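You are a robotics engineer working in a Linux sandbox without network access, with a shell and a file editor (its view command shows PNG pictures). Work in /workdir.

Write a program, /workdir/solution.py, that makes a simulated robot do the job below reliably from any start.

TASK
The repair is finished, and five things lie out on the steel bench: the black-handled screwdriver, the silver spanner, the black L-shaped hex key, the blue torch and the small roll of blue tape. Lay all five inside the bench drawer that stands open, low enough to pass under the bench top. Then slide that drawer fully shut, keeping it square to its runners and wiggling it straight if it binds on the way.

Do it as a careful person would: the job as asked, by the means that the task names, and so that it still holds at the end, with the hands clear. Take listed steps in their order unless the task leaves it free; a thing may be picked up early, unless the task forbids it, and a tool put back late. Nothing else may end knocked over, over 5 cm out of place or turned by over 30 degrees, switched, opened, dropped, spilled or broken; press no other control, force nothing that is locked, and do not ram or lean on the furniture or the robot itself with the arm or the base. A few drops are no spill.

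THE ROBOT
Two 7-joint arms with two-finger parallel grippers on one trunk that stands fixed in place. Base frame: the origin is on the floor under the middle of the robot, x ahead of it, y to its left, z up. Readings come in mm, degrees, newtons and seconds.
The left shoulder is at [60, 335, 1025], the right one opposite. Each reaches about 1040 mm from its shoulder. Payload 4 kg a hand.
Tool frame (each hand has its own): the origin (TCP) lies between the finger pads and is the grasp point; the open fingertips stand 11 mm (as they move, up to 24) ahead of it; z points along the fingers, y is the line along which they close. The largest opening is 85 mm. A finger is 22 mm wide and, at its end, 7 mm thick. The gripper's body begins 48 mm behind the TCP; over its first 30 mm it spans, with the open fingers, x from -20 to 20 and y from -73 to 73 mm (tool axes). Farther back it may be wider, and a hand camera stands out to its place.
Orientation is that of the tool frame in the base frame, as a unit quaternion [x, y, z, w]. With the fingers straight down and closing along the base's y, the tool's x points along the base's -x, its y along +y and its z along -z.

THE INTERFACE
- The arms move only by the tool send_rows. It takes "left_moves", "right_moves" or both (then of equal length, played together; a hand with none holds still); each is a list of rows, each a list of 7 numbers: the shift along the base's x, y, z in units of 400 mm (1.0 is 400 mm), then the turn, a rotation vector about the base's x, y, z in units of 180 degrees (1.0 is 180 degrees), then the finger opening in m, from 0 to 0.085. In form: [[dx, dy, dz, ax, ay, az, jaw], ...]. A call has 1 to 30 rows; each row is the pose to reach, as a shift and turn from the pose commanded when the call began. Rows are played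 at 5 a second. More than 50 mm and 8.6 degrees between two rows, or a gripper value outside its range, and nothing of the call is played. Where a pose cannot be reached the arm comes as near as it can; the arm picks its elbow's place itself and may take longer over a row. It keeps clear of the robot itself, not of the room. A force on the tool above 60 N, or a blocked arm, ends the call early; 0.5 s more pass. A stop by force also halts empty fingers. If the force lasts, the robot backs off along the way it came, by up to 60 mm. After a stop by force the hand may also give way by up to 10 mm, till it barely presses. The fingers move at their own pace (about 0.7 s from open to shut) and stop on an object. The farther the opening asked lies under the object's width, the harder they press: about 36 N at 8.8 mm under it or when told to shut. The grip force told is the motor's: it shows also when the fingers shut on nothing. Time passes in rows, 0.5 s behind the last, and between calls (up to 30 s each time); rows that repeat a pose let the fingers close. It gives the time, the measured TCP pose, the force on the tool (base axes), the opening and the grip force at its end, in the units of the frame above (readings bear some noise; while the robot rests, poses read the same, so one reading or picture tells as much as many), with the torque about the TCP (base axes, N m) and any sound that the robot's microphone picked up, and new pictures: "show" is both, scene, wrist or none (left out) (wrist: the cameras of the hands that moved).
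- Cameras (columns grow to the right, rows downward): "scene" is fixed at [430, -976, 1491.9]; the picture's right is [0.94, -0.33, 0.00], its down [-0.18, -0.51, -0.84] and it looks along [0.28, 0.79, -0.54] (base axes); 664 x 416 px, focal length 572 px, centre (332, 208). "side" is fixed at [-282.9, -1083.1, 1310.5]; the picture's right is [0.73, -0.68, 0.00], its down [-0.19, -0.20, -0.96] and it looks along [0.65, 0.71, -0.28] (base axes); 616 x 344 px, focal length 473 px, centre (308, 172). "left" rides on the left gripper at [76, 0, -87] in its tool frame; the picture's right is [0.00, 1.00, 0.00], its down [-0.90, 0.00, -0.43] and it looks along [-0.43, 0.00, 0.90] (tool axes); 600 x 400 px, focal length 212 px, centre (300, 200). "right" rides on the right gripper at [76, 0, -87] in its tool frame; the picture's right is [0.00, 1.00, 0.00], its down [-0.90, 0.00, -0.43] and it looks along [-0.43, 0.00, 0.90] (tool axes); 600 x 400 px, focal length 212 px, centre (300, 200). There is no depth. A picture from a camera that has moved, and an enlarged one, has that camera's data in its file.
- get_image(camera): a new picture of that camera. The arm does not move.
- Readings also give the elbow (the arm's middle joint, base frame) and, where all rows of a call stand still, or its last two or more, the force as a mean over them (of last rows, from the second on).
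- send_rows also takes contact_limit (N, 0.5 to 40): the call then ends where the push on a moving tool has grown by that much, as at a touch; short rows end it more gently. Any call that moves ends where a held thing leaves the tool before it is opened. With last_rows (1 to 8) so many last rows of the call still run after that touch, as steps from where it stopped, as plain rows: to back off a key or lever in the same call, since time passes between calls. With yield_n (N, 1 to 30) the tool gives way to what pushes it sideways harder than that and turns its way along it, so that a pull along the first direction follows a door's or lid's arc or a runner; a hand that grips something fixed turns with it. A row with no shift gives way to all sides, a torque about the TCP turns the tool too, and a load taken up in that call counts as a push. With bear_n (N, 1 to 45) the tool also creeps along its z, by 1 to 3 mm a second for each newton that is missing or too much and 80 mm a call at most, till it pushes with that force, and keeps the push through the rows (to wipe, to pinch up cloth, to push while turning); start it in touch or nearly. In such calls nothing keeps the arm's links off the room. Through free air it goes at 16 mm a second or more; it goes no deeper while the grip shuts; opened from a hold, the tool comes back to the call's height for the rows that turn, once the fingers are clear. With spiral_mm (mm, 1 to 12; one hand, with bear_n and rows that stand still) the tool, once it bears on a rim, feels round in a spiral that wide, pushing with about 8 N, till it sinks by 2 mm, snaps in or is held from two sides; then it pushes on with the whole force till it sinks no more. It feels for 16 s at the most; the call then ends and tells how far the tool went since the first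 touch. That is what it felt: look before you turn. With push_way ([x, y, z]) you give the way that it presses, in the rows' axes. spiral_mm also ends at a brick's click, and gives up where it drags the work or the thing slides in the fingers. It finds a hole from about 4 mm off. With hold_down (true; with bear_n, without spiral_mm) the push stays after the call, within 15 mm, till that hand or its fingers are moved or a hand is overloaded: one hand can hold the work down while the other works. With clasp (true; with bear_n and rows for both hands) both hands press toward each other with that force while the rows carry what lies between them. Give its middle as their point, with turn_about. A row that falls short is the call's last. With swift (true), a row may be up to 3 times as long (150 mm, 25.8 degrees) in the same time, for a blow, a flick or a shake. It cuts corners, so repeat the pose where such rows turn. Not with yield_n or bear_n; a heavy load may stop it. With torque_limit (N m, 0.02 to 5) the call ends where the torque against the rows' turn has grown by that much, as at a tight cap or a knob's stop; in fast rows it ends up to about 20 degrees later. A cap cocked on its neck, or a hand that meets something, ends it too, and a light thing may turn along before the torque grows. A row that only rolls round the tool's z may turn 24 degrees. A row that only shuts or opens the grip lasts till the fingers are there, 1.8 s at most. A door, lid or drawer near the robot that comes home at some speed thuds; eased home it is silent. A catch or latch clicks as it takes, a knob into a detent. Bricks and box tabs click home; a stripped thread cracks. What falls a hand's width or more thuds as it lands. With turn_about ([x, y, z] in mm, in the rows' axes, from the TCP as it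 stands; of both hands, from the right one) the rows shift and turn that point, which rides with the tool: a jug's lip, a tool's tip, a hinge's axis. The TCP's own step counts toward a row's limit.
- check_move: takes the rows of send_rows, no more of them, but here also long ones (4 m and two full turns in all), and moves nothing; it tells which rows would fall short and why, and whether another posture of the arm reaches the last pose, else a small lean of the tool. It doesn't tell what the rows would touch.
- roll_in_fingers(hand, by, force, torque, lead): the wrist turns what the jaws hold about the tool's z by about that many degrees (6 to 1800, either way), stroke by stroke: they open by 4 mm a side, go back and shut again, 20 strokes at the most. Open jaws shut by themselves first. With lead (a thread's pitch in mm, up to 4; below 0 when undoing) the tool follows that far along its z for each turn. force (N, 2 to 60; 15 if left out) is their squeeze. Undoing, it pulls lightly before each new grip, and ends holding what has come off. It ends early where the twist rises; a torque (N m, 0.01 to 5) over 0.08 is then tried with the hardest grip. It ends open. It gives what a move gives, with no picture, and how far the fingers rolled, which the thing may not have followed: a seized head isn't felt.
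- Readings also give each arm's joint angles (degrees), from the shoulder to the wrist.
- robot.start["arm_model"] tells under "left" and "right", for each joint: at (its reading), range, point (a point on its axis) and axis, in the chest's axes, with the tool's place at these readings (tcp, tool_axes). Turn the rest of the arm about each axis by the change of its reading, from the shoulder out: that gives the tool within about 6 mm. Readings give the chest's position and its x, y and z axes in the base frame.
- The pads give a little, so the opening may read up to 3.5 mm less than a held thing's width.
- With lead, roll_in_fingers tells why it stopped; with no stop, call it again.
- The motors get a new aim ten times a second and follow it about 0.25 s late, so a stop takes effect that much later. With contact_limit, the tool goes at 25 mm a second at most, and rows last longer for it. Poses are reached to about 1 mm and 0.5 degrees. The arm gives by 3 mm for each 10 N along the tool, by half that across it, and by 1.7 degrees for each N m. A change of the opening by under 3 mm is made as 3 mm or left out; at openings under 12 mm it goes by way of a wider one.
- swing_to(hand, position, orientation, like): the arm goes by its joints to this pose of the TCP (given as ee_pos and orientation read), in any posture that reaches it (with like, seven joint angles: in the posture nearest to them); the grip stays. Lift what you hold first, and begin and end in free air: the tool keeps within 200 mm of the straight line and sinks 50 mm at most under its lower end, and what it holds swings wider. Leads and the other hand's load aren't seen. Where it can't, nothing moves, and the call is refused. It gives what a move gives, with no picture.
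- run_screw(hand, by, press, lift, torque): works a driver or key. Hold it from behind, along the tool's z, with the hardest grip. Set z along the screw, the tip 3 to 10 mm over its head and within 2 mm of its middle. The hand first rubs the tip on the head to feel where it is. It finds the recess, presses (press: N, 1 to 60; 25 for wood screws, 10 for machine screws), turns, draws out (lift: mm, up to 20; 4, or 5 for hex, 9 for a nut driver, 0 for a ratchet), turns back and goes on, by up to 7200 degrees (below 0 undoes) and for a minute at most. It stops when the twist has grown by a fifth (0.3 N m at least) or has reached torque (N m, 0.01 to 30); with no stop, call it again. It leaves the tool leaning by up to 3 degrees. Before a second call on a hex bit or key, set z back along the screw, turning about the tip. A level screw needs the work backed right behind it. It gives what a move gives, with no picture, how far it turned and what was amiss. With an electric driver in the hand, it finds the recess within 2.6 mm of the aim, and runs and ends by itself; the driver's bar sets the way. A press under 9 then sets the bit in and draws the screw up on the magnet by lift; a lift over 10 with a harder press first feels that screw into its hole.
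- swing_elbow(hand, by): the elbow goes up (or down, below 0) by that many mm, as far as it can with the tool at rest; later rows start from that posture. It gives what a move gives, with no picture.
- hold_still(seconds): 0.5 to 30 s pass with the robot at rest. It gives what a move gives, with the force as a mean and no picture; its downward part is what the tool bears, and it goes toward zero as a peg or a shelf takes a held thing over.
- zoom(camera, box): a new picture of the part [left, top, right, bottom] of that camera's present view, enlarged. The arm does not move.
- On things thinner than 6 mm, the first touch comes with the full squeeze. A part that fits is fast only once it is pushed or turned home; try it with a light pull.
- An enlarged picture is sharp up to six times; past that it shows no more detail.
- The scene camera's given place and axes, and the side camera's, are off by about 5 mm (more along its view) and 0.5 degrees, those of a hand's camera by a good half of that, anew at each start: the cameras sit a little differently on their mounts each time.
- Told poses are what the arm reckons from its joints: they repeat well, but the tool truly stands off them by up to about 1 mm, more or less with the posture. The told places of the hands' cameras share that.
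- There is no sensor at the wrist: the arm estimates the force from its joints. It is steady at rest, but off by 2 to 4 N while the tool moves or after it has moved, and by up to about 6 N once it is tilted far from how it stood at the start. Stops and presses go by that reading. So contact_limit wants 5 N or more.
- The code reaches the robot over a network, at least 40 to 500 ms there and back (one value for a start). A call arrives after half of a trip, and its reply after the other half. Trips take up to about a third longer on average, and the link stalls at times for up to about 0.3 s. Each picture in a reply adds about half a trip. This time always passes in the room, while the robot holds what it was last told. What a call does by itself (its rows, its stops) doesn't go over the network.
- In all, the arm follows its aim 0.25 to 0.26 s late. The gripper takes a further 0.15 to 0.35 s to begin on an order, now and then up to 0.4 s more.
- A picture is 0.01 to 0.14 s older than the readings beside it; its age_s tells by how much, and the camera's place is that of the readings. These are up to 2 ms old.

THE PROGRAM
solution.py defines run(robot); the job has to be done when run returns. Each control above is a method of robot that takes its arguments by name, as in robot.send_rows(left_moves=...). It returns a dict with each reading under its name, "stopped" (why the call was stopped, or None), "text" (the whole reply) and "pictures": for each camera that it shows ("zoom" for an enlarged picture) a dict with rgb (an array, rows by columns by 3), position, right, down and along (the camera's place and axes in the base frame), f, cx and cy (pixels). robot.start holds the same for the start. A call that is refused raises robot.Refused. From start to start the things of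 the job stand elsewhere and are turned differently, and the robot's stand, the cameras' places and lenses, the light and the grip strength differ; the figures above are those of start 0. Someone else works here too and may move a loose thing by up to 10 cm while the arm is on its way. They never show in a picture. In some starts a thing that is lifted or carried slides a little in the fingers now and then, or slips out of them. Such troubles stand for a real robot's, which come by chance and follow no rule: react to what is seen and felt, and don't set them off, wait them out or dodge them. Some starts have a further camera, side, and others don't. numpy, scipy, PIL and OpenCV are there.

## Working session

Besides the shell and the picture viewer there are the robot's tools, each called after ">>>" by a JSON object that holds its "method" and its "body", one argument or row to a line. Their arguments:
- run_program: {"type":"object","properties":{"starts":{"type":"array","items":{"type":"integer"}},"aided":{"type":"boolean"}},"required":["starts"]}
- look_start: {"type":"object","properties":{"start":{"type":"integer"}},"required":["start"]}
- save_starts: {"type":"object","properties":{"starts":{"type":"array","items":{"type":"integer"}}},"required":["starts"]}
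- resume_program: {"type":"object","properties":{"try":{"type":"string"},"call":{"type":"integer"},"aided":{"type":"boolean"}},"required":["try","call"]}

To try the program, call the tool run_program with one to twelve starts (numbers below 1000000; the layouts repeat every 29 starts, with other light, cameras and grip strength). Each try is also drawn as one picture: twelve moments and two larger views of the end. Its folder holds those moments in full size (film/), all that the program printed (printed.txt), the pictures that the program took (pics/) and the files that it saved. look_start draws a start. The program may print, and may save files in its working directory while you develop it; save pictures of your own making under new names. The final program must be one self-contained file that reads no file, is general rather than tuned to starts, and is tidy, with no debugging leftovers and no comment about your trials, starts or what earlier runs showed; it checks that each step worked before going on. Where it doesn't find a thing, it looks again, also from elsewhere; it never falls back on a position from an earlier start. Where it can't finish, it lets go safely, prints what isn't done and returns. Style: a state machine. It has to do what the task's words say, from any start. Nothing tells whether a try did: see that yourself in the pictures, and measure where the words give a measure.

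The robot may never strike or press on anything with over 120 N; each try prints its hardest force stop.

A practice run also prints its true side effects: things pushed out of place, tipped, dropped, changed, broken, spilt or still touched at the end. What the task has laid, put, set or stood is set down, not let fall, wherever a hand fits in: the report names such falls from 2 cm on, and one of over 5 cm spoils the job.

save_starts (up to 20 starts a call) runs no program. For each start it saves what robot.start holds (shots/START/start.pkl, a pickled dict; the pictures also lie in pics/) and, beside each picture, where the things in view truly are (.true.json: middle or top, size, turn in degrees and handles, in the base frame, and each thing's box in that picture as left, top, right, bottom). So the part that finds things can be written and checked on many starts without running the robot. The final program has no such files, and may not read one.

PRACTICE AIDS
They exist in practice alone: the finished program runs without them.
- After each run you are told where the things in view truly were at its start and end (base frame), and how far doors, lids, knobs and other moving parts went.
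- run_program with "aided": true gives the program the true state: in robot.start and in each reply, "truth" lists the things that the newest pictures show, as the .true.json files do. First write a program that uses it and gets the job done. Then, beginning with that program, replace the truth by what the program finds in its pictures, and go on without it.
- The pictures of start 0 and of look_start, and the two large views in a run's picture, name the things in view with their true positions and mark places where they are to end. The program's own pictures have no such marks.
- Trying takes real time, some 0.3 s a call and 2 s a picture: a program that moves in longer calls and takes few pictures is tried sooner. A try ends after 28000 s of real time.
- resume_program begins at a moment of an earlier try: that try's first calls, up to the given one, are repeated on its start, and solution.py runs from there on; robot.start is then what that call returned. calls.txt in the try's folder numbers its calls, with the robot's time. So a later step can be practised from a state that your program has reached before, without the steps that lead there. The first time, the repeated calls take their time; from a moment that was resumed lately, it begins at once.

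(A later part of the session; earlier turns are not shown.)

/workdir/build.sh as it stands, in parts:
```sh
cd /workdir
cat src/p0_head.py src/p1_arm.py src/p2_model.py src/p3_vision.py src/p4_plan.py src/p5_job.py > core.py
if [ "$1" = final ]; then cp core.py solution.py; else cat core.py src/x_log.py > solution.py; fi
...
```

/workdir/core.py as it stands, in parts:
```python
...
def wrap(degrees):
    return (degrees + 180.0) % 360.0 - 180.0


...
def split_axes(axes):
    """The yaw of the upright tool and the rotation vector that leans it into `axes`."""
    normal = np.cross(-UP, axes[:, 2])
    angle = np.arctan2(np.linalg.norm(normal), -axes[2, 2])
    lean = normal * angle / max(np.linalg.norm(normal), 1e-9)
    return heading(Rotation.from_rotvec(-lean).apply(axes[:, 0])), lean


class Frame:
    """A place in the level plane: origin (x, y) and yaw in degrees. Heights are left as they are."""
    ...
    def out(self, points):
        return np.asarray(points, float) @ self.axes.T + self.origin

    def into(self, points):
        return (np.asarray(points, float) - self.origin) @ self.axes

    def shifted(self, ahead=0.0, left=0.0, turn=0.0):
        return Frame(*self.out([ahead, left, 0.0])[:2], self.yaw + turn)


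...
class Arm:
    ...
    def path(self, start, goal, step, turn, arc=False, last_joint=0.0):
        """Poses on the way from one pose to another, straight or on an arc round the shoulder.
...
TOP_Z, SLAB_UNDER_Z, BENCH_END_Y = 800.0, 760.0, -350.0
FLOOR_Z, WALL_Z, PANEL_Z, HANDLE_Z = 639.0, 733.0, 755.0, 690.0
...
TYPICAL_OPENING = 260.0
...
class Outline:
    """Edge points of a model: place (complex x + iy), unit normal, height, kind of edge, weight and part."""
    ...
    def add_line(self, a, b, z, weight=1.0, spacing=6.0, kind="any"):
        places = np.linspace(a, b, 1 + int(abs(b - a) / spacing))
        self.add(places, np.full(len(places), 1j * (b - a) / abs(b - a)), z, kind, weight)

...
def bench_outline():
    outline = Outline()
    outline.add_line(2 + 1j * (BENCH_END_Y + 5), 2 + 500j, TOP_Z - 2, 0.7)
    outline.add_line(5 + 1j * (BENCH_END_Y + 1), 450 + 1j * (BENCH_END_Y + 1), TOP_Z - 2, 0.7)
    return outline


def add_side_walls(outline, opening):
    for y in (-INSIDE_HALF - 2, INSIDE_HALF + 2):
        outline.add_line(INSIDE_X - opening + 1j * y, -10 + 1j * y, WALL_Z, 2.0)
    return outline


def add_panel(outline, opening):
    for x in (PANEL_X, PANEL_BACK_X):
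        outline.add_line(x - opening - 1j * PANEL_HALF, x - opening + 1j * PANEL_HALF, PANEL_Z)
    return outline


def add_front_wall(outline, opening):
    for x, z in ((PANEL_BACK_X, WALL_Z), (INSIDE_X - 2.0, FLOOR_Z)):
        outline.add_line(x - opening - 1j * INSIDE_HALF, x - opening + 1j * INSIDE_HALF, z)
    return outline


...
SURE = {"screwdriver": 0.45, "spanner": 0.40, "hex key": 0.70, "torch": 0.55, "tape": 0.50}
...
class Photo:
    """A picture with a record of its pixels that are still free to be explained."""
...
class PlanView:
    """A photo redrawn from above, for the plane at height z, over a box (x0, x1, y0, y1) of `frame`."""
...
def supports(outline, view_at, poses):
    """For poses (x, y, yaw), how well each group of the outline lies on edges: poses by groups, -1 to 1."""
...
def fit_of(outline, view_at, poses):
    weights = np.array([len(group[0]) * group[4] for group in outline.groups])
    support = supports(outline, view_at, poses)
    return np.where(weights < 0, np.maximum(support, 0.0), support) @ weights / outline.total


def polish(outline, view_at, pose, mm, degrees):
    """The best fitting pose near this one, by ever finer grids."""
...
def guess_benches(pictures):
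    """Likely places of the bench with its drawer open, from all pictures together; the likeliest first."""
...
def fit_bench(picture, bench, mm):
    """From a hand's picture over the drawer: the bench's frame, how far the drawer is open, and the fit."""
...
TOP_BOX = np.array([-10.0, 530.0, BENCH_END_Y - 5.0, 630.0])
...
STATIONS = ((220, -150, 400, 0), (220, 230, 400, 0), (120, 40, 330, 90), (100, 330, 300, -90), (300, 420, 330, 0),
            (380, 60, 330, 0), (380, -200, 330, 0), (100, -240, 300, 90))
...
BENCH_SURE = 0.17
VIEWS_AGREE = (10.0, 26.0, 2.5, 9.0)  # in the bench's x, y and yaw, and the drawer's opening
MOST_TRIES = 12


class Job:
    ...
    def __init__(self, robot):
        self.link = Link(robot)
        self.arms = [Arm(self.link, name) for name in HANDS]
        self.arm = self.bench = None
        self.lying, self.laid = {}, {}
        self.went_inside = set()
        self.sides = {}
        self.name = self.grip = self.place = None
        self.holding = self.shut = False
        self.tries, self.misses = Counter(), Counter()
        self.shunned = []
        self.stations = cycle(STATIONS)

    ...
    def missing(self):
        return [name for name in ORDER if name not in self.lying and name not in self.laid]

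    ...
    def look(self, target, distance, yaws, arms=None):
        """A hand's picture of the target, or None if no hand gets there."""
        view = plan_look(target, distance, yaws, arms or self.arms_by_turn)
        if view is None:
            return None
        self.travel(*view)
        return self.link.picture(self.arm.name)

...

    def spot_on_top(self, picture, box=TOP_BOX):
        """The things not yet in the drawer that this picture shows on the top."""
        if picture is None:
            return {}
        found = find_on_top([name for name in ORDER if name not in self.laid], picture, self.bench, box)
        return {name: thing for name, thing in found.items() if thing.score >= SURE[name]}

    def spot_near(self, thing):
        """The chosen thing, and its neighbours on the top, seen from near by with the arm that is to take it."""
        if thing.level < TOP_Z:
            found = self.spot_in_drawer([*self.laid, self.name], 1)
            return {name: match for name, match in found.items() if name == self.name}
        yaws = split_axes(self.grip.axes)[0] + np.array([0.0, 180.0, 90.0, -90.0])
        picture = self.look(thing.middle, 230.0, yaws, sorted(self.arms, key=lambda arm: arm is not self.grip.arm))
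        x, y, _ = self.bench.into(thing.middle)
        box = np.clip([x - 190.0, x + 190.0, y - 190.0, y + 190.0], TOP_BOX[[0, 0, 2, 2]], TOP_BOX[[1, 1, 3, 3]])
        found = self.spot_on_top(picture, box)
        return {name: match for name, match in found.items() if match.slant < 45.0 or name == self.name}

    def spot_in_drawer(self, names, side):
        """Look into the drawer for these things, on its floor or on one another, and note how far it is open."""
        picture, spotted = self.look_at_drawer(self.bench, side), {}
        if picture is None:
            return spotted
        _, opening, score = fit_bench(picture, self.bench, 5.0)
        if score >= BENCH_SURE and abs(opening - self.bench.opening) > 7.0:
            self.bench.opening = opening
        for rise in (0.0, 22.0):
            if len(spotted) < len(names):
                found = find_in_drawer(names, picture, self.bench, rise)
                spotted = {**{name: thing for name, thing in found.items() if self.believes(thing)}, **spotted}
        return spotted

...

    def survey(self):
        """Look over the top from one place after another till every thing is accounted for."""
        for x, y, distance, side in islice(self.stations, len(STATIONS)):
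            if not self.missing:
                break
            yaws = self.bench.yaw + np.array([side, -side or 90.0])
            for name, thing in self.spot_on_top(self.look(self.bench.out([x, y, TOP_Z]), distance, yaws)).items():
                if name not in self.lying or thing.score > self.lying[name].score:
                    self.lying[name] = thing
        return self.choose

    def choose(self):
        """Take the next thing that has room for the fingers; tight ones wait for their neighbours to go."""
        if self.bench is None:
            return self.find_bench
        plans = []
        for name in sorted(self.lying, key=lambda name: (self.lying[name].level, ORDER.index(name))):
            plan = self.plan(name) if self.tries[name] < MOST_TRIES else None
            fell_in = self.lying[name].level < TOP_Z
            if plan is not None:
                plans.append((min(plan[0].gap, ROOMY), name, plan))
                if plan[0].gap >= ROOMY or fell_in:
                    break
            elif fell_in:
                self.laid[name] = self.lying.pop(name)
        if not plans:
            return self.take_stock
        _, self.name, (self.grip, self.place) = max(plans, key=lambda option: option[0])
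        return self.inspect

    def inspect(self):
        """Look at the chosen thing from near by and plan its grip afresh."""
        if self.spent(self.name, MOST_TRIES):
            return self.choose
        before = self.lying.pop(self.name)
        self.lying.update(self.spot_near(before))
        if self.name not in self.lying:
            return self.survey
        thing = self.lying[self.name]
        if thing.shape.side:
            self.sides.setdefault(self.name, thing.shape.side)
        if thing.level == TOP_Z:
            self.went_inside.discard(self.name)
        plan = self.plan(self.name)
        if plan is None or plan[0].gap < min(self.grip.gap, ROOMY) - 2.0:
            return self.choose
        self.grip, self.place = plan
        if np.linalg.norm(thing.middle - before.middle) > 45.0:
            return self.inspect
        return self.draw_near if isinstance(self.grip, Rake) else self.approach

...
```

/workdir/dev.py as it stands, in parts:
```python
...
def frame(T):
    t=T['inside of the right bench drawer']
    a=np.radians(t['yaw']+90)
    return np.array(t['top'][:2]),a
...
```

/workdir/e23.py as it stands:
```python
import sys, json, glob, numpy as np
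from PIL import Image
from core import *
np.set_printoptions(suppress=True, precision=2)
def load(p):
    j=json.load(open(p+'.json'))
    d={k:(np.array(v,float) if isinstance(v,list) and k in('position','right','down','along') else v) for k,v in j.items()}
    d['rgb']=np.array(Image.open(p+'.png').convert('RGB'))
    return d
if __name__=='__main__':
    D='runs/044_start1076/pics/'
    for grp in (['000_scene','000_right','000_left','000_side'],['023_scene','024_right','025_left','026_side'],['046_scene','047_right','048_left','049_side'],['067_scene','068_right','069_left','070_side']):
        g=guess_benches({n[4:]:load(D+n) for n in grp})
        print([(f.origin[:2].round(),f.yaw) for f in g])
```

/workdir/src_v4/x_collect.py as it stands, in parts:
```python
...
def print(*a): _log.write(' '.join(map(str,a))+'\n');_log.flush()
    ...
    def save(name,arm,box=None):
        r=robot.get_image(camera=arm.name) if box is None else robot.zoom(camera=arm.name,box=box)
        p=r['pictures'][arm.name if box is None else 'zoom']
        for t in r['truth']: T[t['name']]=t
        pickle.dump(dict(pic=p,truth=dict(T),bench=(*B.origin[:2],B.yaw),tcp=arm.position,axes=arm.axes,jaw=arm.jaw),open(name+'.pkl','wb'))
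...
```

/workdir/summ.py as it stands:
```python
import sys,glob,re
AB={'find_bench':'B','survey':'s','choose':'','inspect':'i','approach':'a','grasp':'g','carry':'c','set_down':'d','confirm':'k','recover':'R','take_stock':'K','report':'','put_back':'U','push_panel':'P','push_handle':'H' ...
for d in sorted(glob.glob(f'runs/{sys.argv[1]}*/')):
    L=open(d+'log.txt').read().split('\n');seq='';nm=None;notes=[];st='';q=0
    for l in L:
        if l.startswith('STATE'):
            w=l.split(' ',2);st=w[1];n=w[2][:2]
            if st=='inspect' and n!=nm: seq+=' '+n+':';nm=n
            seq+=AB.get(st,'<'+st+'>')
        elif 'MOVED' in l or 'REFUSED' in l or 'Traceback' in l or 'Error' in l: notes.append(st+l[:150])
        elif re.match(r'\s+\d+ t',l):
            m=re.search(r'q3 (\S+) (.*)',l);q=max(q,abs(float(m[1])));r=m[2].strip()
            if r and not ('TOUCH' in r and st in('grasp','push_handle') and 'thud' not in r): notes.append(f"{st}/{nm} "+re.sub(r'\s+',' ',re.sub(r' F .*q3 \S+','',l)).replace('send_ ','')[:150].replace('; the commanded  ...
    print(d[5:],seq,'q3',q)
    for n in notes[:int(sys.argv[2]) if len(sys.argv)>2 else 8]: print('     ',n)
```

```bash
cd /workdir && cat > e24.py <<'E'
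from e23 import *
import core
D='runs/044_start1076/pics/'
def fit_dbg(picture, bench, mm):
    photo = Photo(picture)
    views = {z: PlanView(photo, bench, (-360, 480, -420, 540), z, 1.2, 1.8)
             for z in (TOP_Z - 2, SLAB_UNDER_Z, PANEL_Z, WALL_Z, FLOOR_Z)}
    outline = add_side_walls(bench_outline(), TYPICAL_OPENING - 60.0)
    outline.add_line(1 - 220j, 1 + 220j, SLAB_UNDER_Z, 0.7)
    outline.add_line(2 + 250j, 2 - 250j, TOP_Z - 2, 1.0, kind="dark")
    ticks, turns = np.arange(-mm, mm + 1, 2.5), np.arange(-3.0, 3.1, 0.5)
    poses = np.stack(np.meshgrid(ticks, ticks, turns), -1).reshape(-1, 3)
    pose, _ = polish(outline, views.get, poses[np.argmax(fit_of(outline, views.get, poses))], 2.5, 0.5)
    openings = np.arange(120.0, 345.0)
    slid = np.outer(openings, [-np.cos(np.radians(pose[2])), -np.sin(np.radians(pose[2])), 0.0])
    front = add_front_wall(add_panel(Outline(), 0.0), 0.0)
    ff=fit_of(front, views.get, pose + slid)
    opening = float(openings[np.argmax(ff)])
    pk=[i for i in range(1,len(ff)-1) if ff[i]>ff[i-1] and ff[i]>=ff[i+1]]
    pk=sorted(pk,key=lambda i:-ff[i])[:3]
    print('   peaks',[(openings[i],round(float(ff[i]),2),supports(front,views.get,pose+slid[i])[0]) for i in pk])
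    pose, _ = polish(add_panel(outline, opening), views.get, pose, 1.5, 0.6)
    support = supports(outline, views.get, pose)[0]
    f=bench.shifted(*pose)
    print('  ',f.origin[:2],round(f.yaw,2),opening,support)
if __name__=='__main__':
  for n,g in (('007_left',0),('011_left',0),('031_left',0),('035_left',0),('053_left',1.5),('057_left',1.5),('074_left',1.5),('078_left',1.5)):
    print(n); fit_dbg(load(D+n),Frame(452,-44,g),30.0)
  ims=[np.array(Image.open(D+n+'.png').convert('RGB')) for n in ('007_left','011_left')]
  Image.fromarray(np.hstack(ims)).save('v/b1076.png')
E
python3 e24.py
```

```text
007_left
   peaks [(np.float64(258.0), 0.78, array([0.54, 0.81, 0.87, 0.91])), (np.float64(232.0), 0.54, array([0.81, 0.61, 0.71, 0.02])), (np.float64(290.0), 0.5, array([0.48, 0.19, 0.43, 0.94]))]
   [453.33 -42.98] 0.02 258.0 [0.3  0.   0.98 0.   0.55 0.5  0.59 0.83]
011_left
   peaks [(np.float64(259.0), 0.8, array([0.65, 0.8 , 0.85, 0.92])), (np.float64(320.0), 0.56, array([0.6 , 0.29, 0.53, 0.85])), (np.float64(235.0), 0.54, array([0.78, 0.63, 0.69, 0.02]))]
   [467.77 -53.28] -0.11 259.0 [0.29 0.   0.   0.95 0.56 0.5  0.66 0.8 ]
031_left
   peaks [(np.float64(258.0), 0.77, array([0.52, 0.81, 0.87, 0.91])), (np.float64(232.0), 0.54, array([0.81, 0.59, 0.72, 0.02])), (np.float64(290.0), 0.51, array([0.5 , 0.17, 0.43, 0.94]))]
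   [453.42 -43.18] -0.01 258.0 [0.3  0.   0.97 0.   0.55 0.49 0.58 0.83]
035_left
   peaks [(np.float64(259.0), 0.8, array([0.65, 0.81, 0.85, 0.92])), (np.float64(320.0), 0.56, array([0.6 , 0.28, 0.53, 0.83])), (np.float64(236.0), 0.54, array([0.78, 0.62, 0.71, 0.02]))]
   [467.73 -53.42] -0.13 259.0 [0.29 0.   0.   0.96 0.57 0.5  0.65 0.8 ]
053_left
   peaks [(np.float64(258.0), 0.77, array([0.53, 0.8 , 0.86, 0.91])), (np.float64(232.0), 0.54, array([0.79, 0.62, 0.7 , 0.02])), (np.float64(320.0), 0.49, array([0.58, 0.13, 0.6 , 0.67]))]
   [452.47 -42.99] -0.65 258.0 [0.38 0.   0.96 0.   0.58 0.51 0.54 0.8 ]
057_left
   peaks [(np.float64(259.0), 0.82, array([0.68, 0.82, 0.86, 0.93])), (np.float64(320.0), 0.57, array([0.6 , 0.29, 0.54, 0.87])), (np.float64(235.0), 0.55, array([0.8 , 0.64, 0.72, 0.02]))]
   [467.34 -50.43] 0.33 259.0 [0.3  0.   0.   0.97 0.56 0.49 0.68 0.82]
074_left
   peaks [(np.float64(258.0), 0.77, array([0.54, 0.8 , 0.86, 0.92])), (np.float64(232.0), 0.54, array([0.79, 0.61, 0.71, 0.02])), (np.float64(320.0), 0.49, array([0.58, 0.13, 0.6 , 0.68]))]
   [452.09 -41.73] -0.66 258.0 [0.39 0.   0.95 0.   0.61 0.53 0.54 0.81]
078_left
   peaks [(np.float64(259.0), 0.82, array([0.67, 0.82, 0.87, 0.95])), (np.float64(320.0), 0.57, array([0.6 , 0.27, 0.55, 0.86])), (np.float64(235.0), 0.55, array([0.8 , 0.63, 0.72, 0.01]))]
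   [467.78 -52.02] 0.14 259.0 [0.29 0.   0.   0.96 0.55 0.49 0.68 0.82]
```

```bash
cd /workdir && nproc && cat > e25.py <<'E'
from e23 import *
import os, re, pickle
from multiprocessing import Pool
def one(d):
    try:
        ps=sorted(p[:-4] for p in glob.glob(d+'/pics/*.png'))
        st={os.path.basename(p)[4:]:load(p) for p in ps if os.path.basename(p).startswith('000')}
        hs=[p for p in ps if not os.path.basename(p).startswith('000')][:2]
        g=guess_benches(st)[0]
        fits=[];sc=[]
        for p in hs:
            pic=load(p)
            f,o,s=fit_bench(pic,g,30.0); fits.append([*g.into(f.origin)[:2],wrap(f.yaw-g.yaw),o]); sc.append(s)
        fits=np.array(fits)
        return d,[os.path.basename(p) for p in hs],fits[0]-fits[1],fits.mean(0),sc
    except Exception as e:
        return d,None,repr(e)
if __name__=='__main__':
    ds={}
    for d in sorted(glob.glob('runs/*_start*')):
        n=int(os.path.basename(d)[:3]); s=int(d.split('start')[1])
        if n>=20 and s not in ds and os.path.isdir(d+'/pics'): ds[s]=d
    with Pool(6) as p: R=p.map(one,list(ds.values()))
    pickle.dump(R,open('v/e25.pkl','wb'))
    ok=[r for r in R if r[1] and min(r[4])>0.17]
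    print(len(R),len(ok)); 
    for r in R:
        if r not in ok and not any(r is o for o in ok): print('  not', r)
E
sed -i 's/if r not in ok and not any/if not any/' e25.py
cat >> e25.py <<'E'
    A=np.array([r[2] for r in ok]); M=np.array([r[3] for r in ok]); S=np.array([min(r[4]) for r in ok])
    print('diff mean',A.mean(0),'sd',A.std(0))
    for k in range(4): print(k,np.sort(np.abs(A[:,k]))[-8:])
    print('guess err sd',M.std(0),'max',np.abs(M[:,:3]).max(0),'opening',M[:,3].min(),M[:,3].max())
    print('score lowest',np.sort(S)[:8])
E
OMP_NUM_THREADS=1 python3 e25.py
```

```text
2
104 98
  not ('runs/020_start13', None, 'UnboundLocalError("cannot access local variable \'view\' where it is not associated with a value")')
  not ('runs/021_start3', None, 'UnboundLocalError("cannot access local variable \'view\' where it is not associated with a value")')
  not ('runs/022_start5', None, 'UnboundLocalError("cannot access local variable \'view\' where it is not associated with a value")')
  not ('runs/023_start7', None, 'UnboundLocalError("cannot access local variable \'view\' where it is not associated with a value")')
  not ('runs/024_start12', None, 'UnboundLocalError("cannot access local variable \'view\' where it is not associated with a value")')
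  not ('runs/025_start17', None, 'UnboundLocalError("cannot access local variable \'view\' where it is not associated with a value")')
diff mean [ 0.64 -1.14 -0.56  0.7 ] sd [4.48 7.05 0.42 0.84]
0 [ 8.58  8.78  8.92  8.92  9.02  9.42 10.38 14.43]
1 [12.9  13.02 14.5  14.77 15.37 16.43 16.73 18.42]
2 [1.22 1.29 1.29 1.31 1.32 1.6  1.64 1.71]
3 [2. 2. 2. 2. 2. 2. 2. 3.]
guess err sd [4.57 4.28 0.68 2.5 ] max [11.34 10.81  2.04] opening 253.0 264.5
score lowest [0.25 0.26 0.26 0.26 0.26 0.27 0.27 0.27]
```

```bash
cd /workdir && cat > e26.py <<'E'
import glob,re,collections,numpy as np
S=collections.defaultdict(list); RF=collections.defaultdict(list); SV=collections.defaultdict(list); TS=collections.defaultdict(list); W=collections.defaultdict(list); H=[]
for f in sorted(glob.glob('runs/03[5-9]_*/log.txt')+glob.glob('runs/04[0-2]_*/log.txt')):
    st=nm=None; run=f.split('/')[1]; first=True; lastw=None; last=None; prev=None
    for l in open(f):
        if l.startswith('STATE'):
            p=l.split(None,2); 
            if st=='grasp' and p[1]=='carry': W[nm].append(lastw)
            st=p[1]; nm=p[2].strip() if len(p)>2 else ''
        elif 'SEEN' in l:
            d={m[0]:float(m[2]) for m in re.findall(r'(\w\w)(\*?) (\d\.\d\d) \[',l)}
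            if st=='inspect' and nm[:2] in d: S[nm].append((d[nm[:2]],run))
            if st=='survey' and first:
                first=False
                for k,v in d.items(): SV[k].append((v,run))
                if len(d)<5: print('first survey lacks',run,d)
            if st=='take_stock':
                for k,v in d.items(): TS[k].append((v,run))
                if len(d)<5: print('stock lacks',run,d)
        elif 'REFIT' in l: RF[nm].append((float(l.split()[1]),run))
        else:
            m=re.search(r' w ([\d.]+) F',l)
            if m: lastw=float(m[1])
for t,D in (('inspect',S),('survey',SV),('refit',RF),('stock',TS)):
    for k,v in D.items():
        a=np.array([x[0] for x in v]); print(t,k,len(a),'med',np.median(a),'sd',a.std().round(2),'low',np.sort(a)[:6])
for k,v in W.items(): print('width',k,min(v),np.median(v),max(v))
E
python3 e26.py; cat > e27.py <<'E'
from e23 import *
import pickle
from multiprocessing import Pool
R=pickle.load(open('v/e25.pkl','rb'))
def one(r):
    d=r[0]
    st={os.path.basename(p)[4:-4]:load(p[:-4]) for p in glob.glob(d+'/pics/000*.png')}
    gs=guess_benches(st); pic=load(d+'/pics/'+r[1][0]); out=[]
    t,_,_=fit_bench(pic,gs[0],30.0)
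    for g in gs[1:]:
        f,o,s=fit_bench(pic,g,30.0)
        if np.linalg.norm(f.origin-t.origin)>15: out.append((round(s,2),t.into(f.origin)[:2].round().tolist()))
    return out
import os
if __name__=='__main__':
    with Pool(2) as p: O=sum(p.map(one,[r for r in R if r[1]][::2]),[])
    print(len(O),sorted(O,reverse=True)[:12])
E
OMP_NUM_THREADS=1 python3 e27.py
```

```text
stock lacks 035_start1029 {'to': 0.9, 'ta': 0.81, 'sc': 0.94, 'sp': 0.55}
stock lacks 035_start1029 {'to': 0.91, 'ta': 0.79, 'sc': 0.96, 'sp': 0.7}
stock lacks 035_start1029 {'to': 0.91, 'ta': 0.8, 'sc': 0.96, 'sp': 0.72}
first survey lacks 036_start19 {}
first survey lacks 036_start4 {}
first survey lacks 041_start1056 {'to': 0.91, 'ta': 0.91, 'he': 0.91, 'sc': 0.77}
inspect screwdriver 57 med 0.84 sd 0.08 low [0.56 0.61 0.67 0.68 0.71 0.73]
inspect spanner 44 med 0.64 sd 0.06 low [0.49 0.52 0.53 0.54 0.55 0.55]
inspect hex key 74 med 0.94 sd 0.03 low [0.76 0.76 0.88 0.89 0.89 0.9 ]
inspect tape 59 med 0.93 sd 0.01 low [0.89 0.91 0.91 0.91 0.91 0.91]
inspect torch 58 med 0.835 sd 0.05 low [0.78 0.78 0.79 0.8  0.8  0.8 ]
survey to 43 med 0.87 sd 0.07 low [0.55 0.69 0.71 0.8  0.8  0.81]
survey ta 43 med 0.89 sd 0.08 low [0.58 0.66 0.71 0.71 0.72 0.74]
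survey sc 43 med 0.81 sd 0.13 low [0.45 0.46 0.47 0.51 0.61 0.63]
survey he 43 med 0.94 sd 0.03 low [0.75 0.87 0.88 0.88 0.91 0.92]
survey sp 42 med 0.6 sd 0.08 low [0.41 0.43 0.45 0.5  0.51 0.52]
refit screwdriver 53 med 0.84 sd 0.22 low [-0.01 -0.    0.03  0.04  0.71  0.71]
refit spanner 43 med 0.67 sd 0.1 low [0.16 0.55 0.58 0.59 0.59 0.6 ]
refit hex key 60 med 0.94 sd 0.12 low [0.01 0.89 0.9  0.9  0.91 0.91]
refit tape 56 med 0.93 sd 0.11 low [0.12 0.79 0.81 0.81 0.81 0.81]
refit torch 58 med 0.84 sd 0.05 low [0.76 0.76 0.76 0.77 0.79 0.79]
stock to 45 med 0.88 sd 0.05 low [0.76 0.79 0.8  0.8  0.81 0.81]
stock ta 45 med 0.88 sd 0.04 low [0.69 0.76 0.79 0.79 0.8  0.81]
stock sc 45 med 0.91 sd 0.06 low [0.71 0.71 0.74 0.77 0.82 0.82]
stock he 42 med 0.94 sd 0.04 low [0.74 0.86 0.86 0.86 0.86 0.87]
stock sp 45 med 0.64 sd 0.09 low [0.35 0.35 0.42 0.44 0.46 0.47]
width screwdriver 27.2 33.2 34.8
width spanner 13.5 13.7 14.1
width hex key 6.0 7.6 7.8
width tape 59.8 61.0 62.0
width torch 28.3 29.6 44.1
98 [(0.39, [0.0, 60.0]), (0.39, [-0.0, -36.0]), (0.37, [0.0, 61.0]), (0.36, [-0.0, 65.0]), (0.34, [0.0, 60.0]), (0.33, [1.0, 60.0]), (0.32, [0.0, 57.0]), (0.31, [1.0, 57.0]), (0.31, [-0.0, 60.0]), (0.3, [1.0, 65.0]), (0.3, [1.0, 61.0]), (0.3, [0.0, 64.0])]
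```

```bash
cd /workdir && grep -n "STATE\|SEEN" runs/041_start1056/log.txt | cut -c1-190 | head -24; ls runs/041_start1056/*.pkl | head -14; sed -n 1,30p e20.py
```

```text
1:STATE find_bench 
11:STATE survey 
29:  SEEN to 0.91 [347.  59.]  | ta 0.91 [251. 178.]  | he 0.91 [ 270. -313.]  | sc 0.77 [141. 314.] 
31:STATE choose 
32:STATE inspect screwdriver
35:  SEEN to 0.91 [347.  59.]  | ta 0.51 [258. 174.]  | he 0.91 [ 270. -313.]  | sc 0.86 [144. 310.] 
37:STATE approach screwdriver
42:STATE grasp screwdriver
47:STATE carry screwdriver
53:STATE set_down screwdriver
60:STATE confirm screwdriver
63:  SEEN to 0.91 [347.  59.]  | ta 0.51 [258. 174.]  | he 0.91 [ 270. -313.]  | sc* 0.81 [-122.  -93.] 
64:STATE choose screwdriver
65:STATE inspect hex key
68:  SEEN to 0.91 [347.  59.]  | ta 0.51 [258. 174.]  | he 0.93 [ 272. -317.]  | sc* 0.81 [-122.  -93.] 
70:STATE approach hex key
75:STATE grasp hex key
80:STATE carry hex key
88:STATE recover hex key
96:  SEEN to 0.73 [365.  55.]  | ta 0.74 [255. 173.]  | sp 0.48 [ 20. 122.]  | he 0.77 [ -87. -126.]  | sc* 0.82 [-122. -103.] 
97:STATE survey hex key
98:  SEEN to 0.73 [365.  55.]  | ta 0.74 [255. 173.]  | sp 0.48 [ 20. 122.]  | he 0.77 [ -87. -126.]  | sc* 0.82 [-122. -103.] 
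99:STATE choose hex key
100:STATE inspect hex key
runs/041_start1056/p006_find_bench.pkl
runs/041_start1056/p009_find_bench.pkl
runs/041_start1056/p011_survey.pkl
runs/041_start1056/p013_survey.pkl
runs/041_start1056/p015_survey.pkl
runs/041_start1056/p018_survey.pkl
runs/041_start1056/p020_survey.pkl
runs/041_start1056/p022_survey.pkl
runs/041_start1056/p024_survey.pkl
runs/041_start1056/p026_survey.pkl
runs/041_start1056/p028_inspect.pkl
runs/041_start1056/p031_approach.pkl
runs/041_start1056/p048_confirm.pkl
runs/041_start1056/p050_inspect.pkl
from core import *
import glob,pickle,sys,time
for a in sys.argv[1:]:
  for f in sorted(glob.glob('runs/'+a+'*.pkl')):
    d=pickle.load(open(f,'rb'));B=Bench(Frame(*d['bench'][:3]),d['bench'][3])
    r=find_on_top([n for n in ORDER if n not in d['laid']],d['pic'],B,TOP_BOX)
    print(f[5:],' | '.join(f"{n[:2]}{'H' if t.shape.hangs else t.shape.side or ''} {t.score:.2f} {B.into(t.middle)[:2].round()} {wrap(t.frame.yaw-B.yaw):.0f}" for n,t in r.items() if t.score>SURE[n]-0.15))
```

```bash
cd /workdir && sed 's/if t.score>SURE\[n\]-0.15/if n=="spanner"/' e20.py > e28.py && python3 e28.py '041_start1056/p0[12]*survey' && python3 - <<'E'
import pickle,glob,numpy as np,cv2
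from PIL import Image
from core import *
fs=sorted(glob.glob('runs/041_start1056/p0[12]*survey.pkl'))[:4]
ims=[np.asarray(pickle.load(open(f,'rb'))['pic']['rgb']) for f in fs]
Image.fromarray(np.vstack([np.hstack(ims[:2]),np.hstack(ims[2:])])).save('v/a.png')
E
```

```text
041_start1056/p011_survey.pkl 
041_start1056/p013_survey.pkl 
041_start1056/p015_survey.pkl sp 0.39 [ 62. 109.] 49
041_start1056/p018_survey.pkl 
041_start1056/p020_survey.pkl 
041_start1056/p022_survey.pkl 
041_start1056/p024_survey.pkl 
041_start1056/p026_survey.pkl sp 0.15 [ 453. -228.] -94
```

View /workdir/v/a.png

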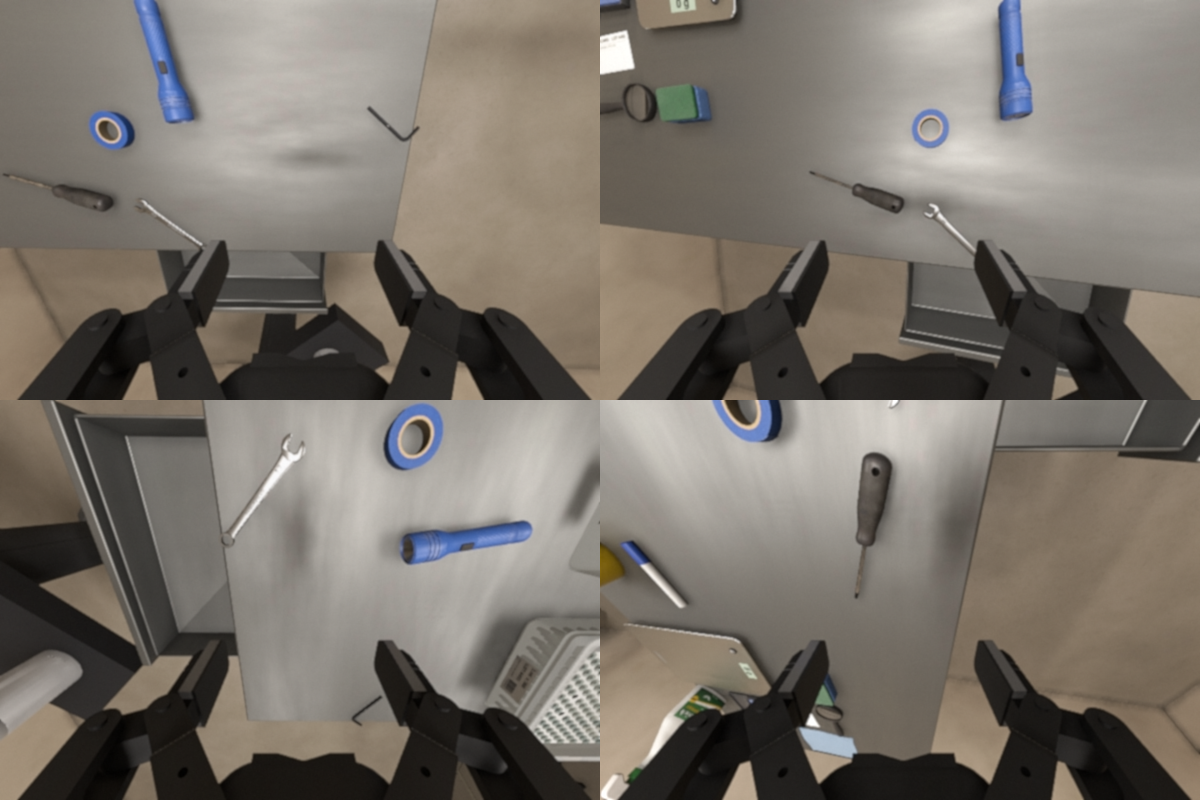

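```bash
cd /workdir && python3 - <<'E'
def sub(f,a,b):
    s=open(f).read(); assert s.count(a)==1,(f,a,s.count(a)); open(f,'w').write(s.replace(a,b))
F='src/p5_job.py'
sub(F,'VIEWS_AGREE = (10.0, 26.0, 2.5, 9.0)','VIEWS_AGREE = (24.0, 34.0, 3.0, 9.0)')
sub(F,'MOST_TRIES = 12\n','DOUBTFUL = 0.6\nMOST_TRIES = 12\n')
sub(F,'self.stations = cycle(STATIONS)','self.stations = cycle(product((0.0, 40.0, -40.0), STATIONS))')
sub(F,'''    def spot_on_top(self, picture, box=TOP_BOX):
        """The things not yet in the drawer that this picture shows on the top."""
''','''    def spot_on_top(self, picture, box=TOP_BOX, share=1.0):
        """The things not yet in the drawer that this picture shows on the top, with this share of a sure score."""
''')
sub(F,'if thing.score >= SURE[name]}','if thing.score >= share * SURE[name]}')
s=open(F).read()
a=s.index('    def spot_near(self, thing):'); b=s.index('    def spot_in_drawer(')
s=s[:a]+'''    def spot_near(self, thing, yaw, arms):
        """This thing and its neighbours on the top, seen from near by; from further sides if it doesn't show."""
        x, y, _ = self.bench.into(thing.middle)
        box = np.clip([x - 190.0, x + 190.0, y - 190.0, y + 190.0], TOP_BOX[[0, 0, 2, 2]], TOP_BOX[[1, 1, 3, 3]])
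        for turn in (0.0, 60.0, -60.0):
            picture = self.look(thing.middle, 230.0, yaw + turn + np.array([0.0, 180.0, 90.0, -90.0]), arms)
            found = self.spot_on_top(picture, box)
            if thing.shape.name in found:
                break
        return {name: match for name, match in found.items() if match.slant < 45.0 or name == thing.shape.name}

'''+s[b:]
a=s.index('    def survey(self):'); b=s.index('    def choose(self):')
s=s[:a]+'''    def survey(self):
        """Look over the top from one place after another, then closer at doubtful matches, till no thing is missing."""
        doubtful = {}
        for turn, (x, y, distance, side) in islice(self.stations, len(STATIONS)):
            if not self.missing:
                break
            yaws = self.bench.yaw + turn + np.array([side, -side or 90.0])
            picture = self.look(self.bench.out([x, y, TOP_Z]), distance, yaws)
            for name, thing in self.spot_on_top(picture, share=DOUBTFUL).items():
                known = self.lying if thing.score >= SURE[name] else doubtful
                if name not in known or thing.score > known[name].score:
                    known[name] = thing
        for name, thing in doubtful.items():
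            if name in self.missing:
                self.lying.update(self.spot_near(thing, thing.frame.yaw, self.arms_by_turn))
        return self.choose

'''+s[b:]
open(F,'w').write(s)
sub(F,'''        self.lying.update(self.spot_near(before))
''','''        if before.level == TOP_Z:
            arms = sorted(self.arms, key=lambda arm: arm is not self.grip.arm)
            self.lying.update(self.spot_near(before, split_axes(self.grip.axes)[0], arms))
        else:
            found = self.spot_in_drawer([*self.laid, self.name], 1)
            self.lying.update({name: thing for name, thing in found.items() if name == self.name})
''')
E
sh build.sh && awk 'length > 120 {print FILENAME":"FNR": "length}' core.py; cat > e29.py <<'E'
from e23 import *
import os,pickle,sys
def feat(p):
    g=np.array(Image.open(p).convert('L'),np.float32)
    return np.minimum(cv2.GaussianBlur(g,(0,0),1.2),70.0)
ref=feat('runs/043_start1059/pics/000_left.png')
def shift(p):
    g=feat(p); out=[]
    t=ref[330:398,215:385]
    r=cv2.matchTemplate(g[290:400,165:435],ref[330:372,215:385],cv2.TM_CCOEFF_NORMED)
    i=np.unravel_index(r.argmax(),r.shape)
    return i[1]-50,i[0]-40,float(r.max())
if __name__=='__main__':
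    R=[r for r in pickle.load(open('v/e25.pkl','rb')) if r[1] and r[1][0].endswith('left')]
    A=np.array([[*shift(r[0]+'/pics/000_left.png'),*r[2][:2]] for r in R])
    A=A[A[:,2]>0.8]; print(len(A),A.mean(0),A.std(0)); print(np.corrcoef(A.T))
    print(shift('runs/044_start1076/pics/000_left.png'))
E
python3 e29.py
```

```text
92 [ 5.15  1.95  0.95  0.51 -1.3 ] [ 6.8  11.06  0.02  4.48  7.01]
[[ 1.    0.11  0.12  0.88 -0.05]
 [ 0.11  1.   -0.2   0.   -0.76]
 [ 0.12 -0.2   1.    0.16  0.13]
 [ 0.88  0.    0.16  1.   -0.  ]
 [-0.05 -0.76  0.13 -0.    1.  ]]
(np.int64(-15), np.int64(-4), 0.9725514054298401)
```

>>> {"method": "run_program", "body": {
  "starts": [1076,1056]
}}

```text
start 1076: the program ran to its end; ended at 398 s after 174 calls; force stops 0; side effects: none; picture: runs/045_start1076/film.png
truly, at the start (base frame, mm): hex key middle [734.0, -258.0, 803.0], turned -117.0 degrees; inside of the right bench drawer top [470.0, -48.0, 639.0], turned -90.0 degrees; cross screwdriver middle [655.0, -14.0, 815.0], turned 11.0 degrees; spanner middle [502.0, -82.0, 804.0], turned 77.0 degrees; insulating tape middle [627.0, 233.0, 809.0], turned -41.0 degrees; torch middle [836.0, -13.0, 822.0], turned -95.0 degrees; right bench drawer middle [368.0, -48.0, 673.0], slid to 260.0 (shut 0.0, open 340.0)
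truly, at the end (base frame, mm): hex key middle [659.0, -186.0, 642.0], turned -90.0 degrees; cross screwdriver middle [591.0, -143.0, 654.0], turned -97.0 degrees; spanner middle [645.0, 55.0, 643.0], turned 91.0 degrees; insulating tape middle [656.0, -96.0, 648.0], turned 169.0 degrees; torch middle [587.0, 64.0, 661.0], turned -91.0 degrees; right bench drawer middle [628.0, -48.0, 673.0], slid to -0.0 (shut 0.0, open 340.0)
truly, parts that move: right bench drawer slides from 0 (shut) to 340 (open) mm: 260 at the start, -0 to 260 on the way, -0 at the end; left bench drawer slides from 0 (shut) to 340 (open) mm: 0 at the start, 0 to 0 on the way, 0 at the end
All five things are in the drawer and it is shut.

start 1056: the program ran to its end; ended at 400 s after 174 calls; force stops 0; side effects: none; picture: runs/045_start1056/film.png
truly, at the start (base frame, mm): hex key middle [515.0, -881.0, 803.0], turned -173.0 degrees; inside of the right bench drawer top [546.0, -472.0, 639.0], turned -135.0 degrees; cross screwdriver middle [865.0, -342.0, 815.0], turned 30.0 degrees; spanner middle [663.0, -428.0, 804.0], turned 4.0 degrees; insulating tape middle [844.0, -518.0, 809.0], turned 171.0 degrees; torch middle [829.0, -670.0, 822.0], turned 144.0 degrees; right bench drawer middle [474.0, -400.0, 673.0], slid to 260.0 (shut 0.0, open 340.0)
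truly, at the end (base frame, mm): hex key middle [586.0, -704.0, 642.0], turned -135.0 degrees; cross screwdriver middle [565.0, -633.0, 654.0], turned -135.0 degrees; spanner middle [686.0, -580.0, 643.0], turned 46.0 degrees; insulating tape middle [791.0, -494.0, 648.0], turned -174.0 degrees; torch middle [713.0, -482.0, 661.0], turned -135.0 degrees; right bench drawer middle [658.0, -584.0, 673.0], slid to -0.0 (shut 0.0, open 340.0)
truly, parts that move: right bench drawer slides from 0 (shut) to 340 (open) mm: 260 at the start, -0 to 260 on the way, -0 at the end; tare button slides from 0 (shut) to 2 (open) mm: -0 at the start, -0 to -0 on the way, -0 at the end
All five things are in the drawer and it is shut.
```

```bash
cd /workdir && python3 summ.py 045 6; grep -n "STATE\|SEEN\|get_image" runs/045_start1056/log.txt | cut -c1-170 | sed -n 1,22p; grep -A5 "STATE grasp" runs/045_start1076/log.txt | cut -c1-150 | head -40
```

```text
045_start1056/ Bs sc:iagcdk sp:iagcdk he:iagcdk ta:iagcdk to:iagcdkKPPHHF q3 92.0
045_start1076/ Bs sc:iaiiagcdk sp:iagcdk he:iagcdk ta:iagcdk to:iagcdkKPPHF q3 51.1
1:STATE find_bench 
7:   6 get_image
10:   9 get_image
11:STATE survey 
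13:   11 get_image
15:   13 get_image
17:   15 get_image
20:   18 get_image
22:   20 get_image
24:   22 get_image
26:   24 get_image
28:   26 get_image
30:   28 get_image
31:  SEEN to 0.91 [347.  57.]  | ta 0.91 [251. 175.]  | he 0.90 [ 269. -315.]  | sc 0.77 [140. 311.]  | sp 0.59 [ 58. 107.] 
33:STATE choose 
34:STATE inspect screwdriver
36:   30 get_image
37:  SEEN to 0.91 [347.  57.]  | ta 0.91 [251. 175.]  | he 0.90 [ 269. -315.]  | sp 0.59 [ 58. 107.]  | sc 0.86 [143. 307.] 
39:STATE approach screwdriver
42:   33 get_image
44:STATE grasp screwdriver
49:STATE carry screwdriver
STATE grasp screwdriver
   34 t81 send_ l 3  [192.9  39.4 870.5] w 57.2 F [-0.6, 0.3, 2.2] q3 8.8  
   35 t83 send_ l 8 6.0 [193.3  39.8 833.1] w 57.2 F [0.7, 0.3, -0.5] q3 8.4  
   36 t85 send_ l 5 6.0 [193.6  39.6 826.1] w 57.2 F [1.2, 1.6, 3.2] q3 8.5  
   37 t86 send_ l 3  [193.3  39.5 826.2] w 35.2 F [0.7, 2.9, 2.0] q3 8.5  
STATE carry screwdriver
--
STATE grasp spanner
   55 t124 send_ l 3  [ 50.6 -30.3 869.3] w 37.2 F [-0.9, 1.2, 0.9] q3 -12.5  
   56 t126 send_ l 8 6.0 [ 50.5 -29.7 831.7] w 37.2 F [-0.6, 0.7, 2.9] q3 -12.2  
   57 t128 send_ l 7 6.0 [ 51.3 -31.3 822.9] w 37.2 F [-1.2, 2.4, 3.5] q3 -12.0  
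   58 t130 send_ l 3  [ 52.2 -31.7 824.4] w 13.7 F [-0.7, -1.0, 6.1] q3 -12.1  
STATE carry spanner
--
STATE grasp hex key
   81 t178 send_ r 3  [ 254.5 -210.5  869.3] w 30.0 F [-0.2, 0.5, 2.3] q3 -30.6  
   82 t181 send_ r 8 6.0 [ 254.5 -210.1  832.5] w 30.0 F [0.9, 0.0, 1.3] q3 -29.9  
   83 t183 send_ r 8 6.0 [ 254.  -210.1  823.6] w 30.4 F [-1.2, -1.7, 5.3] q3 -29.7  
   84 t185 send_ r 3  [ 253.4 -209.2  824.4] w 7.5 F [-1.2, -1.1, 5.5] q3 -29.7  
STATE carry hex key
--
STATE grasp tape
   105 t228 send_ l 3  [168.6 288.7 865.9] w 85.2 F [-0.2, 2.3, 0.6] q3 -20.1  
   106 t231 send_ l 8 6.0 [168.7 288.9 829. ] w 85.2 F [0.6, 1.1, 1.3] q3 -19.5  
   107 t232 send_ l 6 6.0 [169.6 288.6 821.4] w 85.2 F [1.3, 0.2, 2.9] q3 -18.9  
   108 t235 send_ l 3  [169.7 288.  821.8] w 62.0 F [0.4, 0.1, 3.4] q3 -18.7  
STATE carry tape
--
STATE grasp torch
   131 t294 send_ r 3  [354.1   8.2 875.4] w 54.3 F [0.1, -1.4, -1.6] q3 -33.2  
   132 t296 send_ r 8 6.0 [365.3  20.4 840.8] w 54.3 F [-0.5, -0.7, -0.3] q3 -32.5  
   133 t298 send_ r 5 6.0 [368.1  22.  834.5] w 54.3 F [-0.7, -2.6, 2.3] q3 -32.7  
   134 t299 send_ r 3  [368.5  22.2 834.9] w 28.3 F [-0.2, -1.3, 2.6] q3 -32.6  
STATE carry torch
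```

>>> {"method": "save_starts", "body": {
  "starts": [2000,2001,2002,2003,2004,2005,2006,2007,2008,2009,2010,2011,2012,2013,2014,2015,2016,2017,2018,2019]
}}

```text
shots/2000: start.pkl, pics/000_scene.true.json, pics/000_right.true.json, pics/000_left.true.json, pics/000_side.true.json
shots/2001: start.pkl, pics/000_scene.true.json, pics/000_right.true.json, pics/000_left.true.json, pics/000_side.true.json
shots/2002: start.pkl, pics/000_scene.true.json, pics/000_right.true.json, pics/000_left.true.json, pics/000_side.true.json
shots/2003: start.pkl, pics/000_scene.true.json, pics/000_right.true.json, pics/000_left.true.json, pics/000_side.true.json
shots/2004: start.pkl, pics/000_scene.true.json, pics/000_right.true.json, pics/000_left.true.json, pics/000_side.true.json
shots/2005: start.pkl, pics/000_scene.true.json, pics/000_right.true.json, pics/000_left.true.json, pics/000_side.true.json
shots/2006: start.pkl, pics/000_scene.true.json, pics/000_right.true.json, pics/000_left.true.json, pics/000_side.true.json
shots/2007: start.pkl, pics/000_scene.true.json, pics/000_right.true.json, pics/000_left.true.json, pics/000_side.true.json
shots/2008: start.pkl, pics/000_scene.true.json, pics/000_right.true.json, pics/000_left.true.json, pics/000_side.true.json
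shots/2009: start.pkl, pics/000_scene.true.json, pics/000_right.true.json, pics/000_left.true.json, pics/000_side.true.json
shots/2010: start.pkl, pics/000_scene.true.json, pics/000_right.true.json, pics/000_left.true.json, pics/000_side.true.json
shots/2011: start.pkl, pics/000_scene.true.json, pics/000_right.true.json, pics/000_left.true.json, pics/000_side.true.json
shots/2012: start.pkl, pics/000_scene.true.json, pics/000_right.true.json, pics/000_left.true.json, pics/000_side.true.json
shots/2013: start.pkl, pics/000_scene.true.json, pics/000_right.true.json, pics/000_left.true.json, pics/000_side.true.json
shots/2014: start.pkl, pics/000_scene.true.json, pics/000_right.true.json, pics/000_left.true.json, pics/000_side.true.json
shots/2015: start.pkl, pics/000_scene.true.json, pics/000_right.true.json, pics/000_left.true.json, pics/000_side.true.json
shots/2016: start.pkl, pics/000_scene.true.json, pics/000_right.true.json, pics/000_left.true.json, pics/000_side.true.json
shots/2017: start.pkl, pics/000_scene.true.json, pics/000_right.true.json, pics/000_left.true.json, pics/000_side.true.json
shots/2018: start.pkl, pics/000_scene.true.json, pics/000_right.true.json, pics/000_left.true.json, pics/000_side.true.json
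shots/2019: start.pkl, pics/000_scene.true.json, pics/000_right.true.json, pics/000_left.true.json, pics/000_side.true.json
```

>>> {"method": "save_starts", "body": {
  "starts": [2020,2021,2022,2023,2024,2025,2026,2027,2028,2029,2030,2031,2032,2033,2034,2035,2036,2037,2038,2039]
}}

```text
shots/2020: start.pkl, pics/000_scene.true.json, pics/000_right.true.json, pics/000_left.true.json, pics/000_side.true.json
shots/2021: start.pkl, pics/000_scene.true.json, pics/000_right.true.json, pics/000_left.true.json, pics/000_side.true.json
shots/2022: start.pkl, pics/000_scene.true.json, pics/000_right.true.json, pics/000_left.true.json, pics/000_side.true.json
shots/2023: start.pkl, pics/000_scene.true.json, pics/000_right.true.json, pics/000_left.true.json, pics/000_side.true.json
shots/2024: start.pkl, pics/000_scene.true.json, pics/000_right.true.json, pics/000_left.true.json, pics/000_side.true.json
shots/2025: start.pkl, pics/000_scene.true.json, pics/000_right.true.json, pics/000_left.true.json, pics/000_side.true.json
shots/2026: start.pkl, pics/000_scene.true.json, pics/000_right.true.json, pics/000_left.true.json, pics/000_side.true.json
shots/2027: start.pkl, pics/000_scene.true.json, pics/000_right.true.json, pics/000_left.true.json, pics/000_side.true.json
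shots/2028: start.pkl, pics/000_scene.true.json, pics/000_right.true.json, pics/000_left.true.json, pics/000_side.true.json
shots/2029: start.pkl, pics/000_scene.true.json, pics/000_right.true.json, pics/000_left.true.json, pics/000_side.true.json
shots/2030: start.pkl, pics/000_scene.true.json, pics/000_right.true.json, pics/000_left.true.json, pics/000_side.true.json
shots/2031: start.pkl, pics/000_scene.true.json, pics/000_right.true.json, pics/000_left.true.json, pics/000_side.true.json
shots/2032: start.pkl, pics/000_scene.true.json, pics/000_right.true.json, pics/000_left.true.json, pics/000_side.true.json
shots/2033: start.pkl, pics/000_scene.true.json, pics/000_right.true.json, pics/000_left.true.json, pics/000_side.true.json
shots/2034: start.pkl, pics/000_scene.true.json, pics/000_right.true.json, pics/000_left.true.json, pics/000_side.true.json
shots/2035: start.pkl, pics/000_scene.true.json, pics/000_right.true.json, pics/000_left.true.json, pics/000_side.true.json
shots/2036: start.pkl, pics/000_scene.true.json, pics/000_right.true.json, pics/000_left.true.json, pics/000_side.true.json
shots/2037: start.pkl, pics/000_scene.true.json, pics/000_right.true.json, pics/000_left.true.json, pics/000_side.true.json
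shots/2038: start.pkl, pics/000_scene.true.json, pics/000_right.true.json, pics/000_left.true.json, pics/000_side.true.json
shots/2039: start.pkl, pics/000_scene.true.json, pics/000_right.true.json, pics/000_left.true.json, pics/000_side.true.json
```

>>> {"method": "save_starts", "body": {
  "starts": [2040,2041,2042,2043,2044,2045,2046,2047,2048,2049,2050,2051,2052,2053,2054,2055,2056,2057,2058,2059]
}}

```text
shots/2040: start.pkl, pics/000_scene.true.json, pics/000_right.true.json, pics/000_left.true.json, pics/000_side.true.json
shots/2041: start.pkl, pics/000_scene.true.json, pics/000_right.true.json, pics/000_left.true.json, pics/000_side.true.json
shots/2042: start.pkl, pics/000_scene.true.json, pics/000_right.true.json, pics/000_left.true.json, pics/000_side.true.json
shots/2043: start.pkl, pics/000_scene.true.json, pics/000_right.true.json, pics/000_left.true.json, pics/000_side.true.json
shots/2044: start.pkl, pics/000_scene.true.json, pics/000_right.true.json, pics/000_left.true.json, pics/000_side.true.json
shots/2045: start.pkl, pics/000_scene.true.json, pics/000_right.true.json, pics/000_left.true.json, pics/000_side.true.json
shots/2046: start.pkl, pics/000_scene.true.json, pics/000_right.true.json, pics/000_left.true.json, pics/000_side.true.json
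shots/2047: start.pkl, pics/000_scene.true.json, pics/000_right.true.json, pics/000_left.true.json, pics/000_side.true.json
shots/2048: start.pkl, pics/000_scene.true.json, pics/000_right.true.json, pics/000_left.true.json, pics/000_side.true.json
shots/2049: start.pkl, pics/000_scene.true.json, pics/000_right.true.json, pics/000_left.true.json, pics/000_side.true.json
shots/2050: start.pkl, pics/000_scene.true.json, pics/000_right.true.json, pics/000_left.true.json, pics/000_side.true.json
shots/2051: start.pkl, pics/000_scene.true.json, pics/000_right.true.json, pics/000_left.true.json, pics/000_side.true.json
shots/2052: start.pkl, pics/000_scene.true.json, pics/000_right.true.json, pics/000_left.true.json, pics/000_side.true.json
shots/2053: start.pkl, pics/000_scene.true.json, pics/000_right.true.json, pics/000_left.true.json, pics/000_side.true.json
shots/2054: start.pkl, pics/000_scene.true.json, pics/000_right.true.json, pics/000_left.true.json, pics/000_side.true.json
shots/2055: start.pkl, pics/000_scene.true.json, pics/000_right.true.json, pics/000_left.true.json, pics/000_side.true.json
shots/2056: start.pkl, pics/000_scene.true.json, pics/000_right.true.json, pics/000_left.true.json, pics/000_side.true.json
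shots/2057: start.pkl, pics/000_scene.true.json, pics/000_right.true.json, pics/000_left.true.json, pics/000_side.true.json
shots/2058: start.pkl, pics/000_scene.true.json, pics/000_right.true.json, pics/000_left.true.json, pics/000_side.true.json
shots/2059: start.pkl, pics/000_scene.true.json, pics/000_right.true.json, pics/000_left.true.json, pics/000_side.true.json
```

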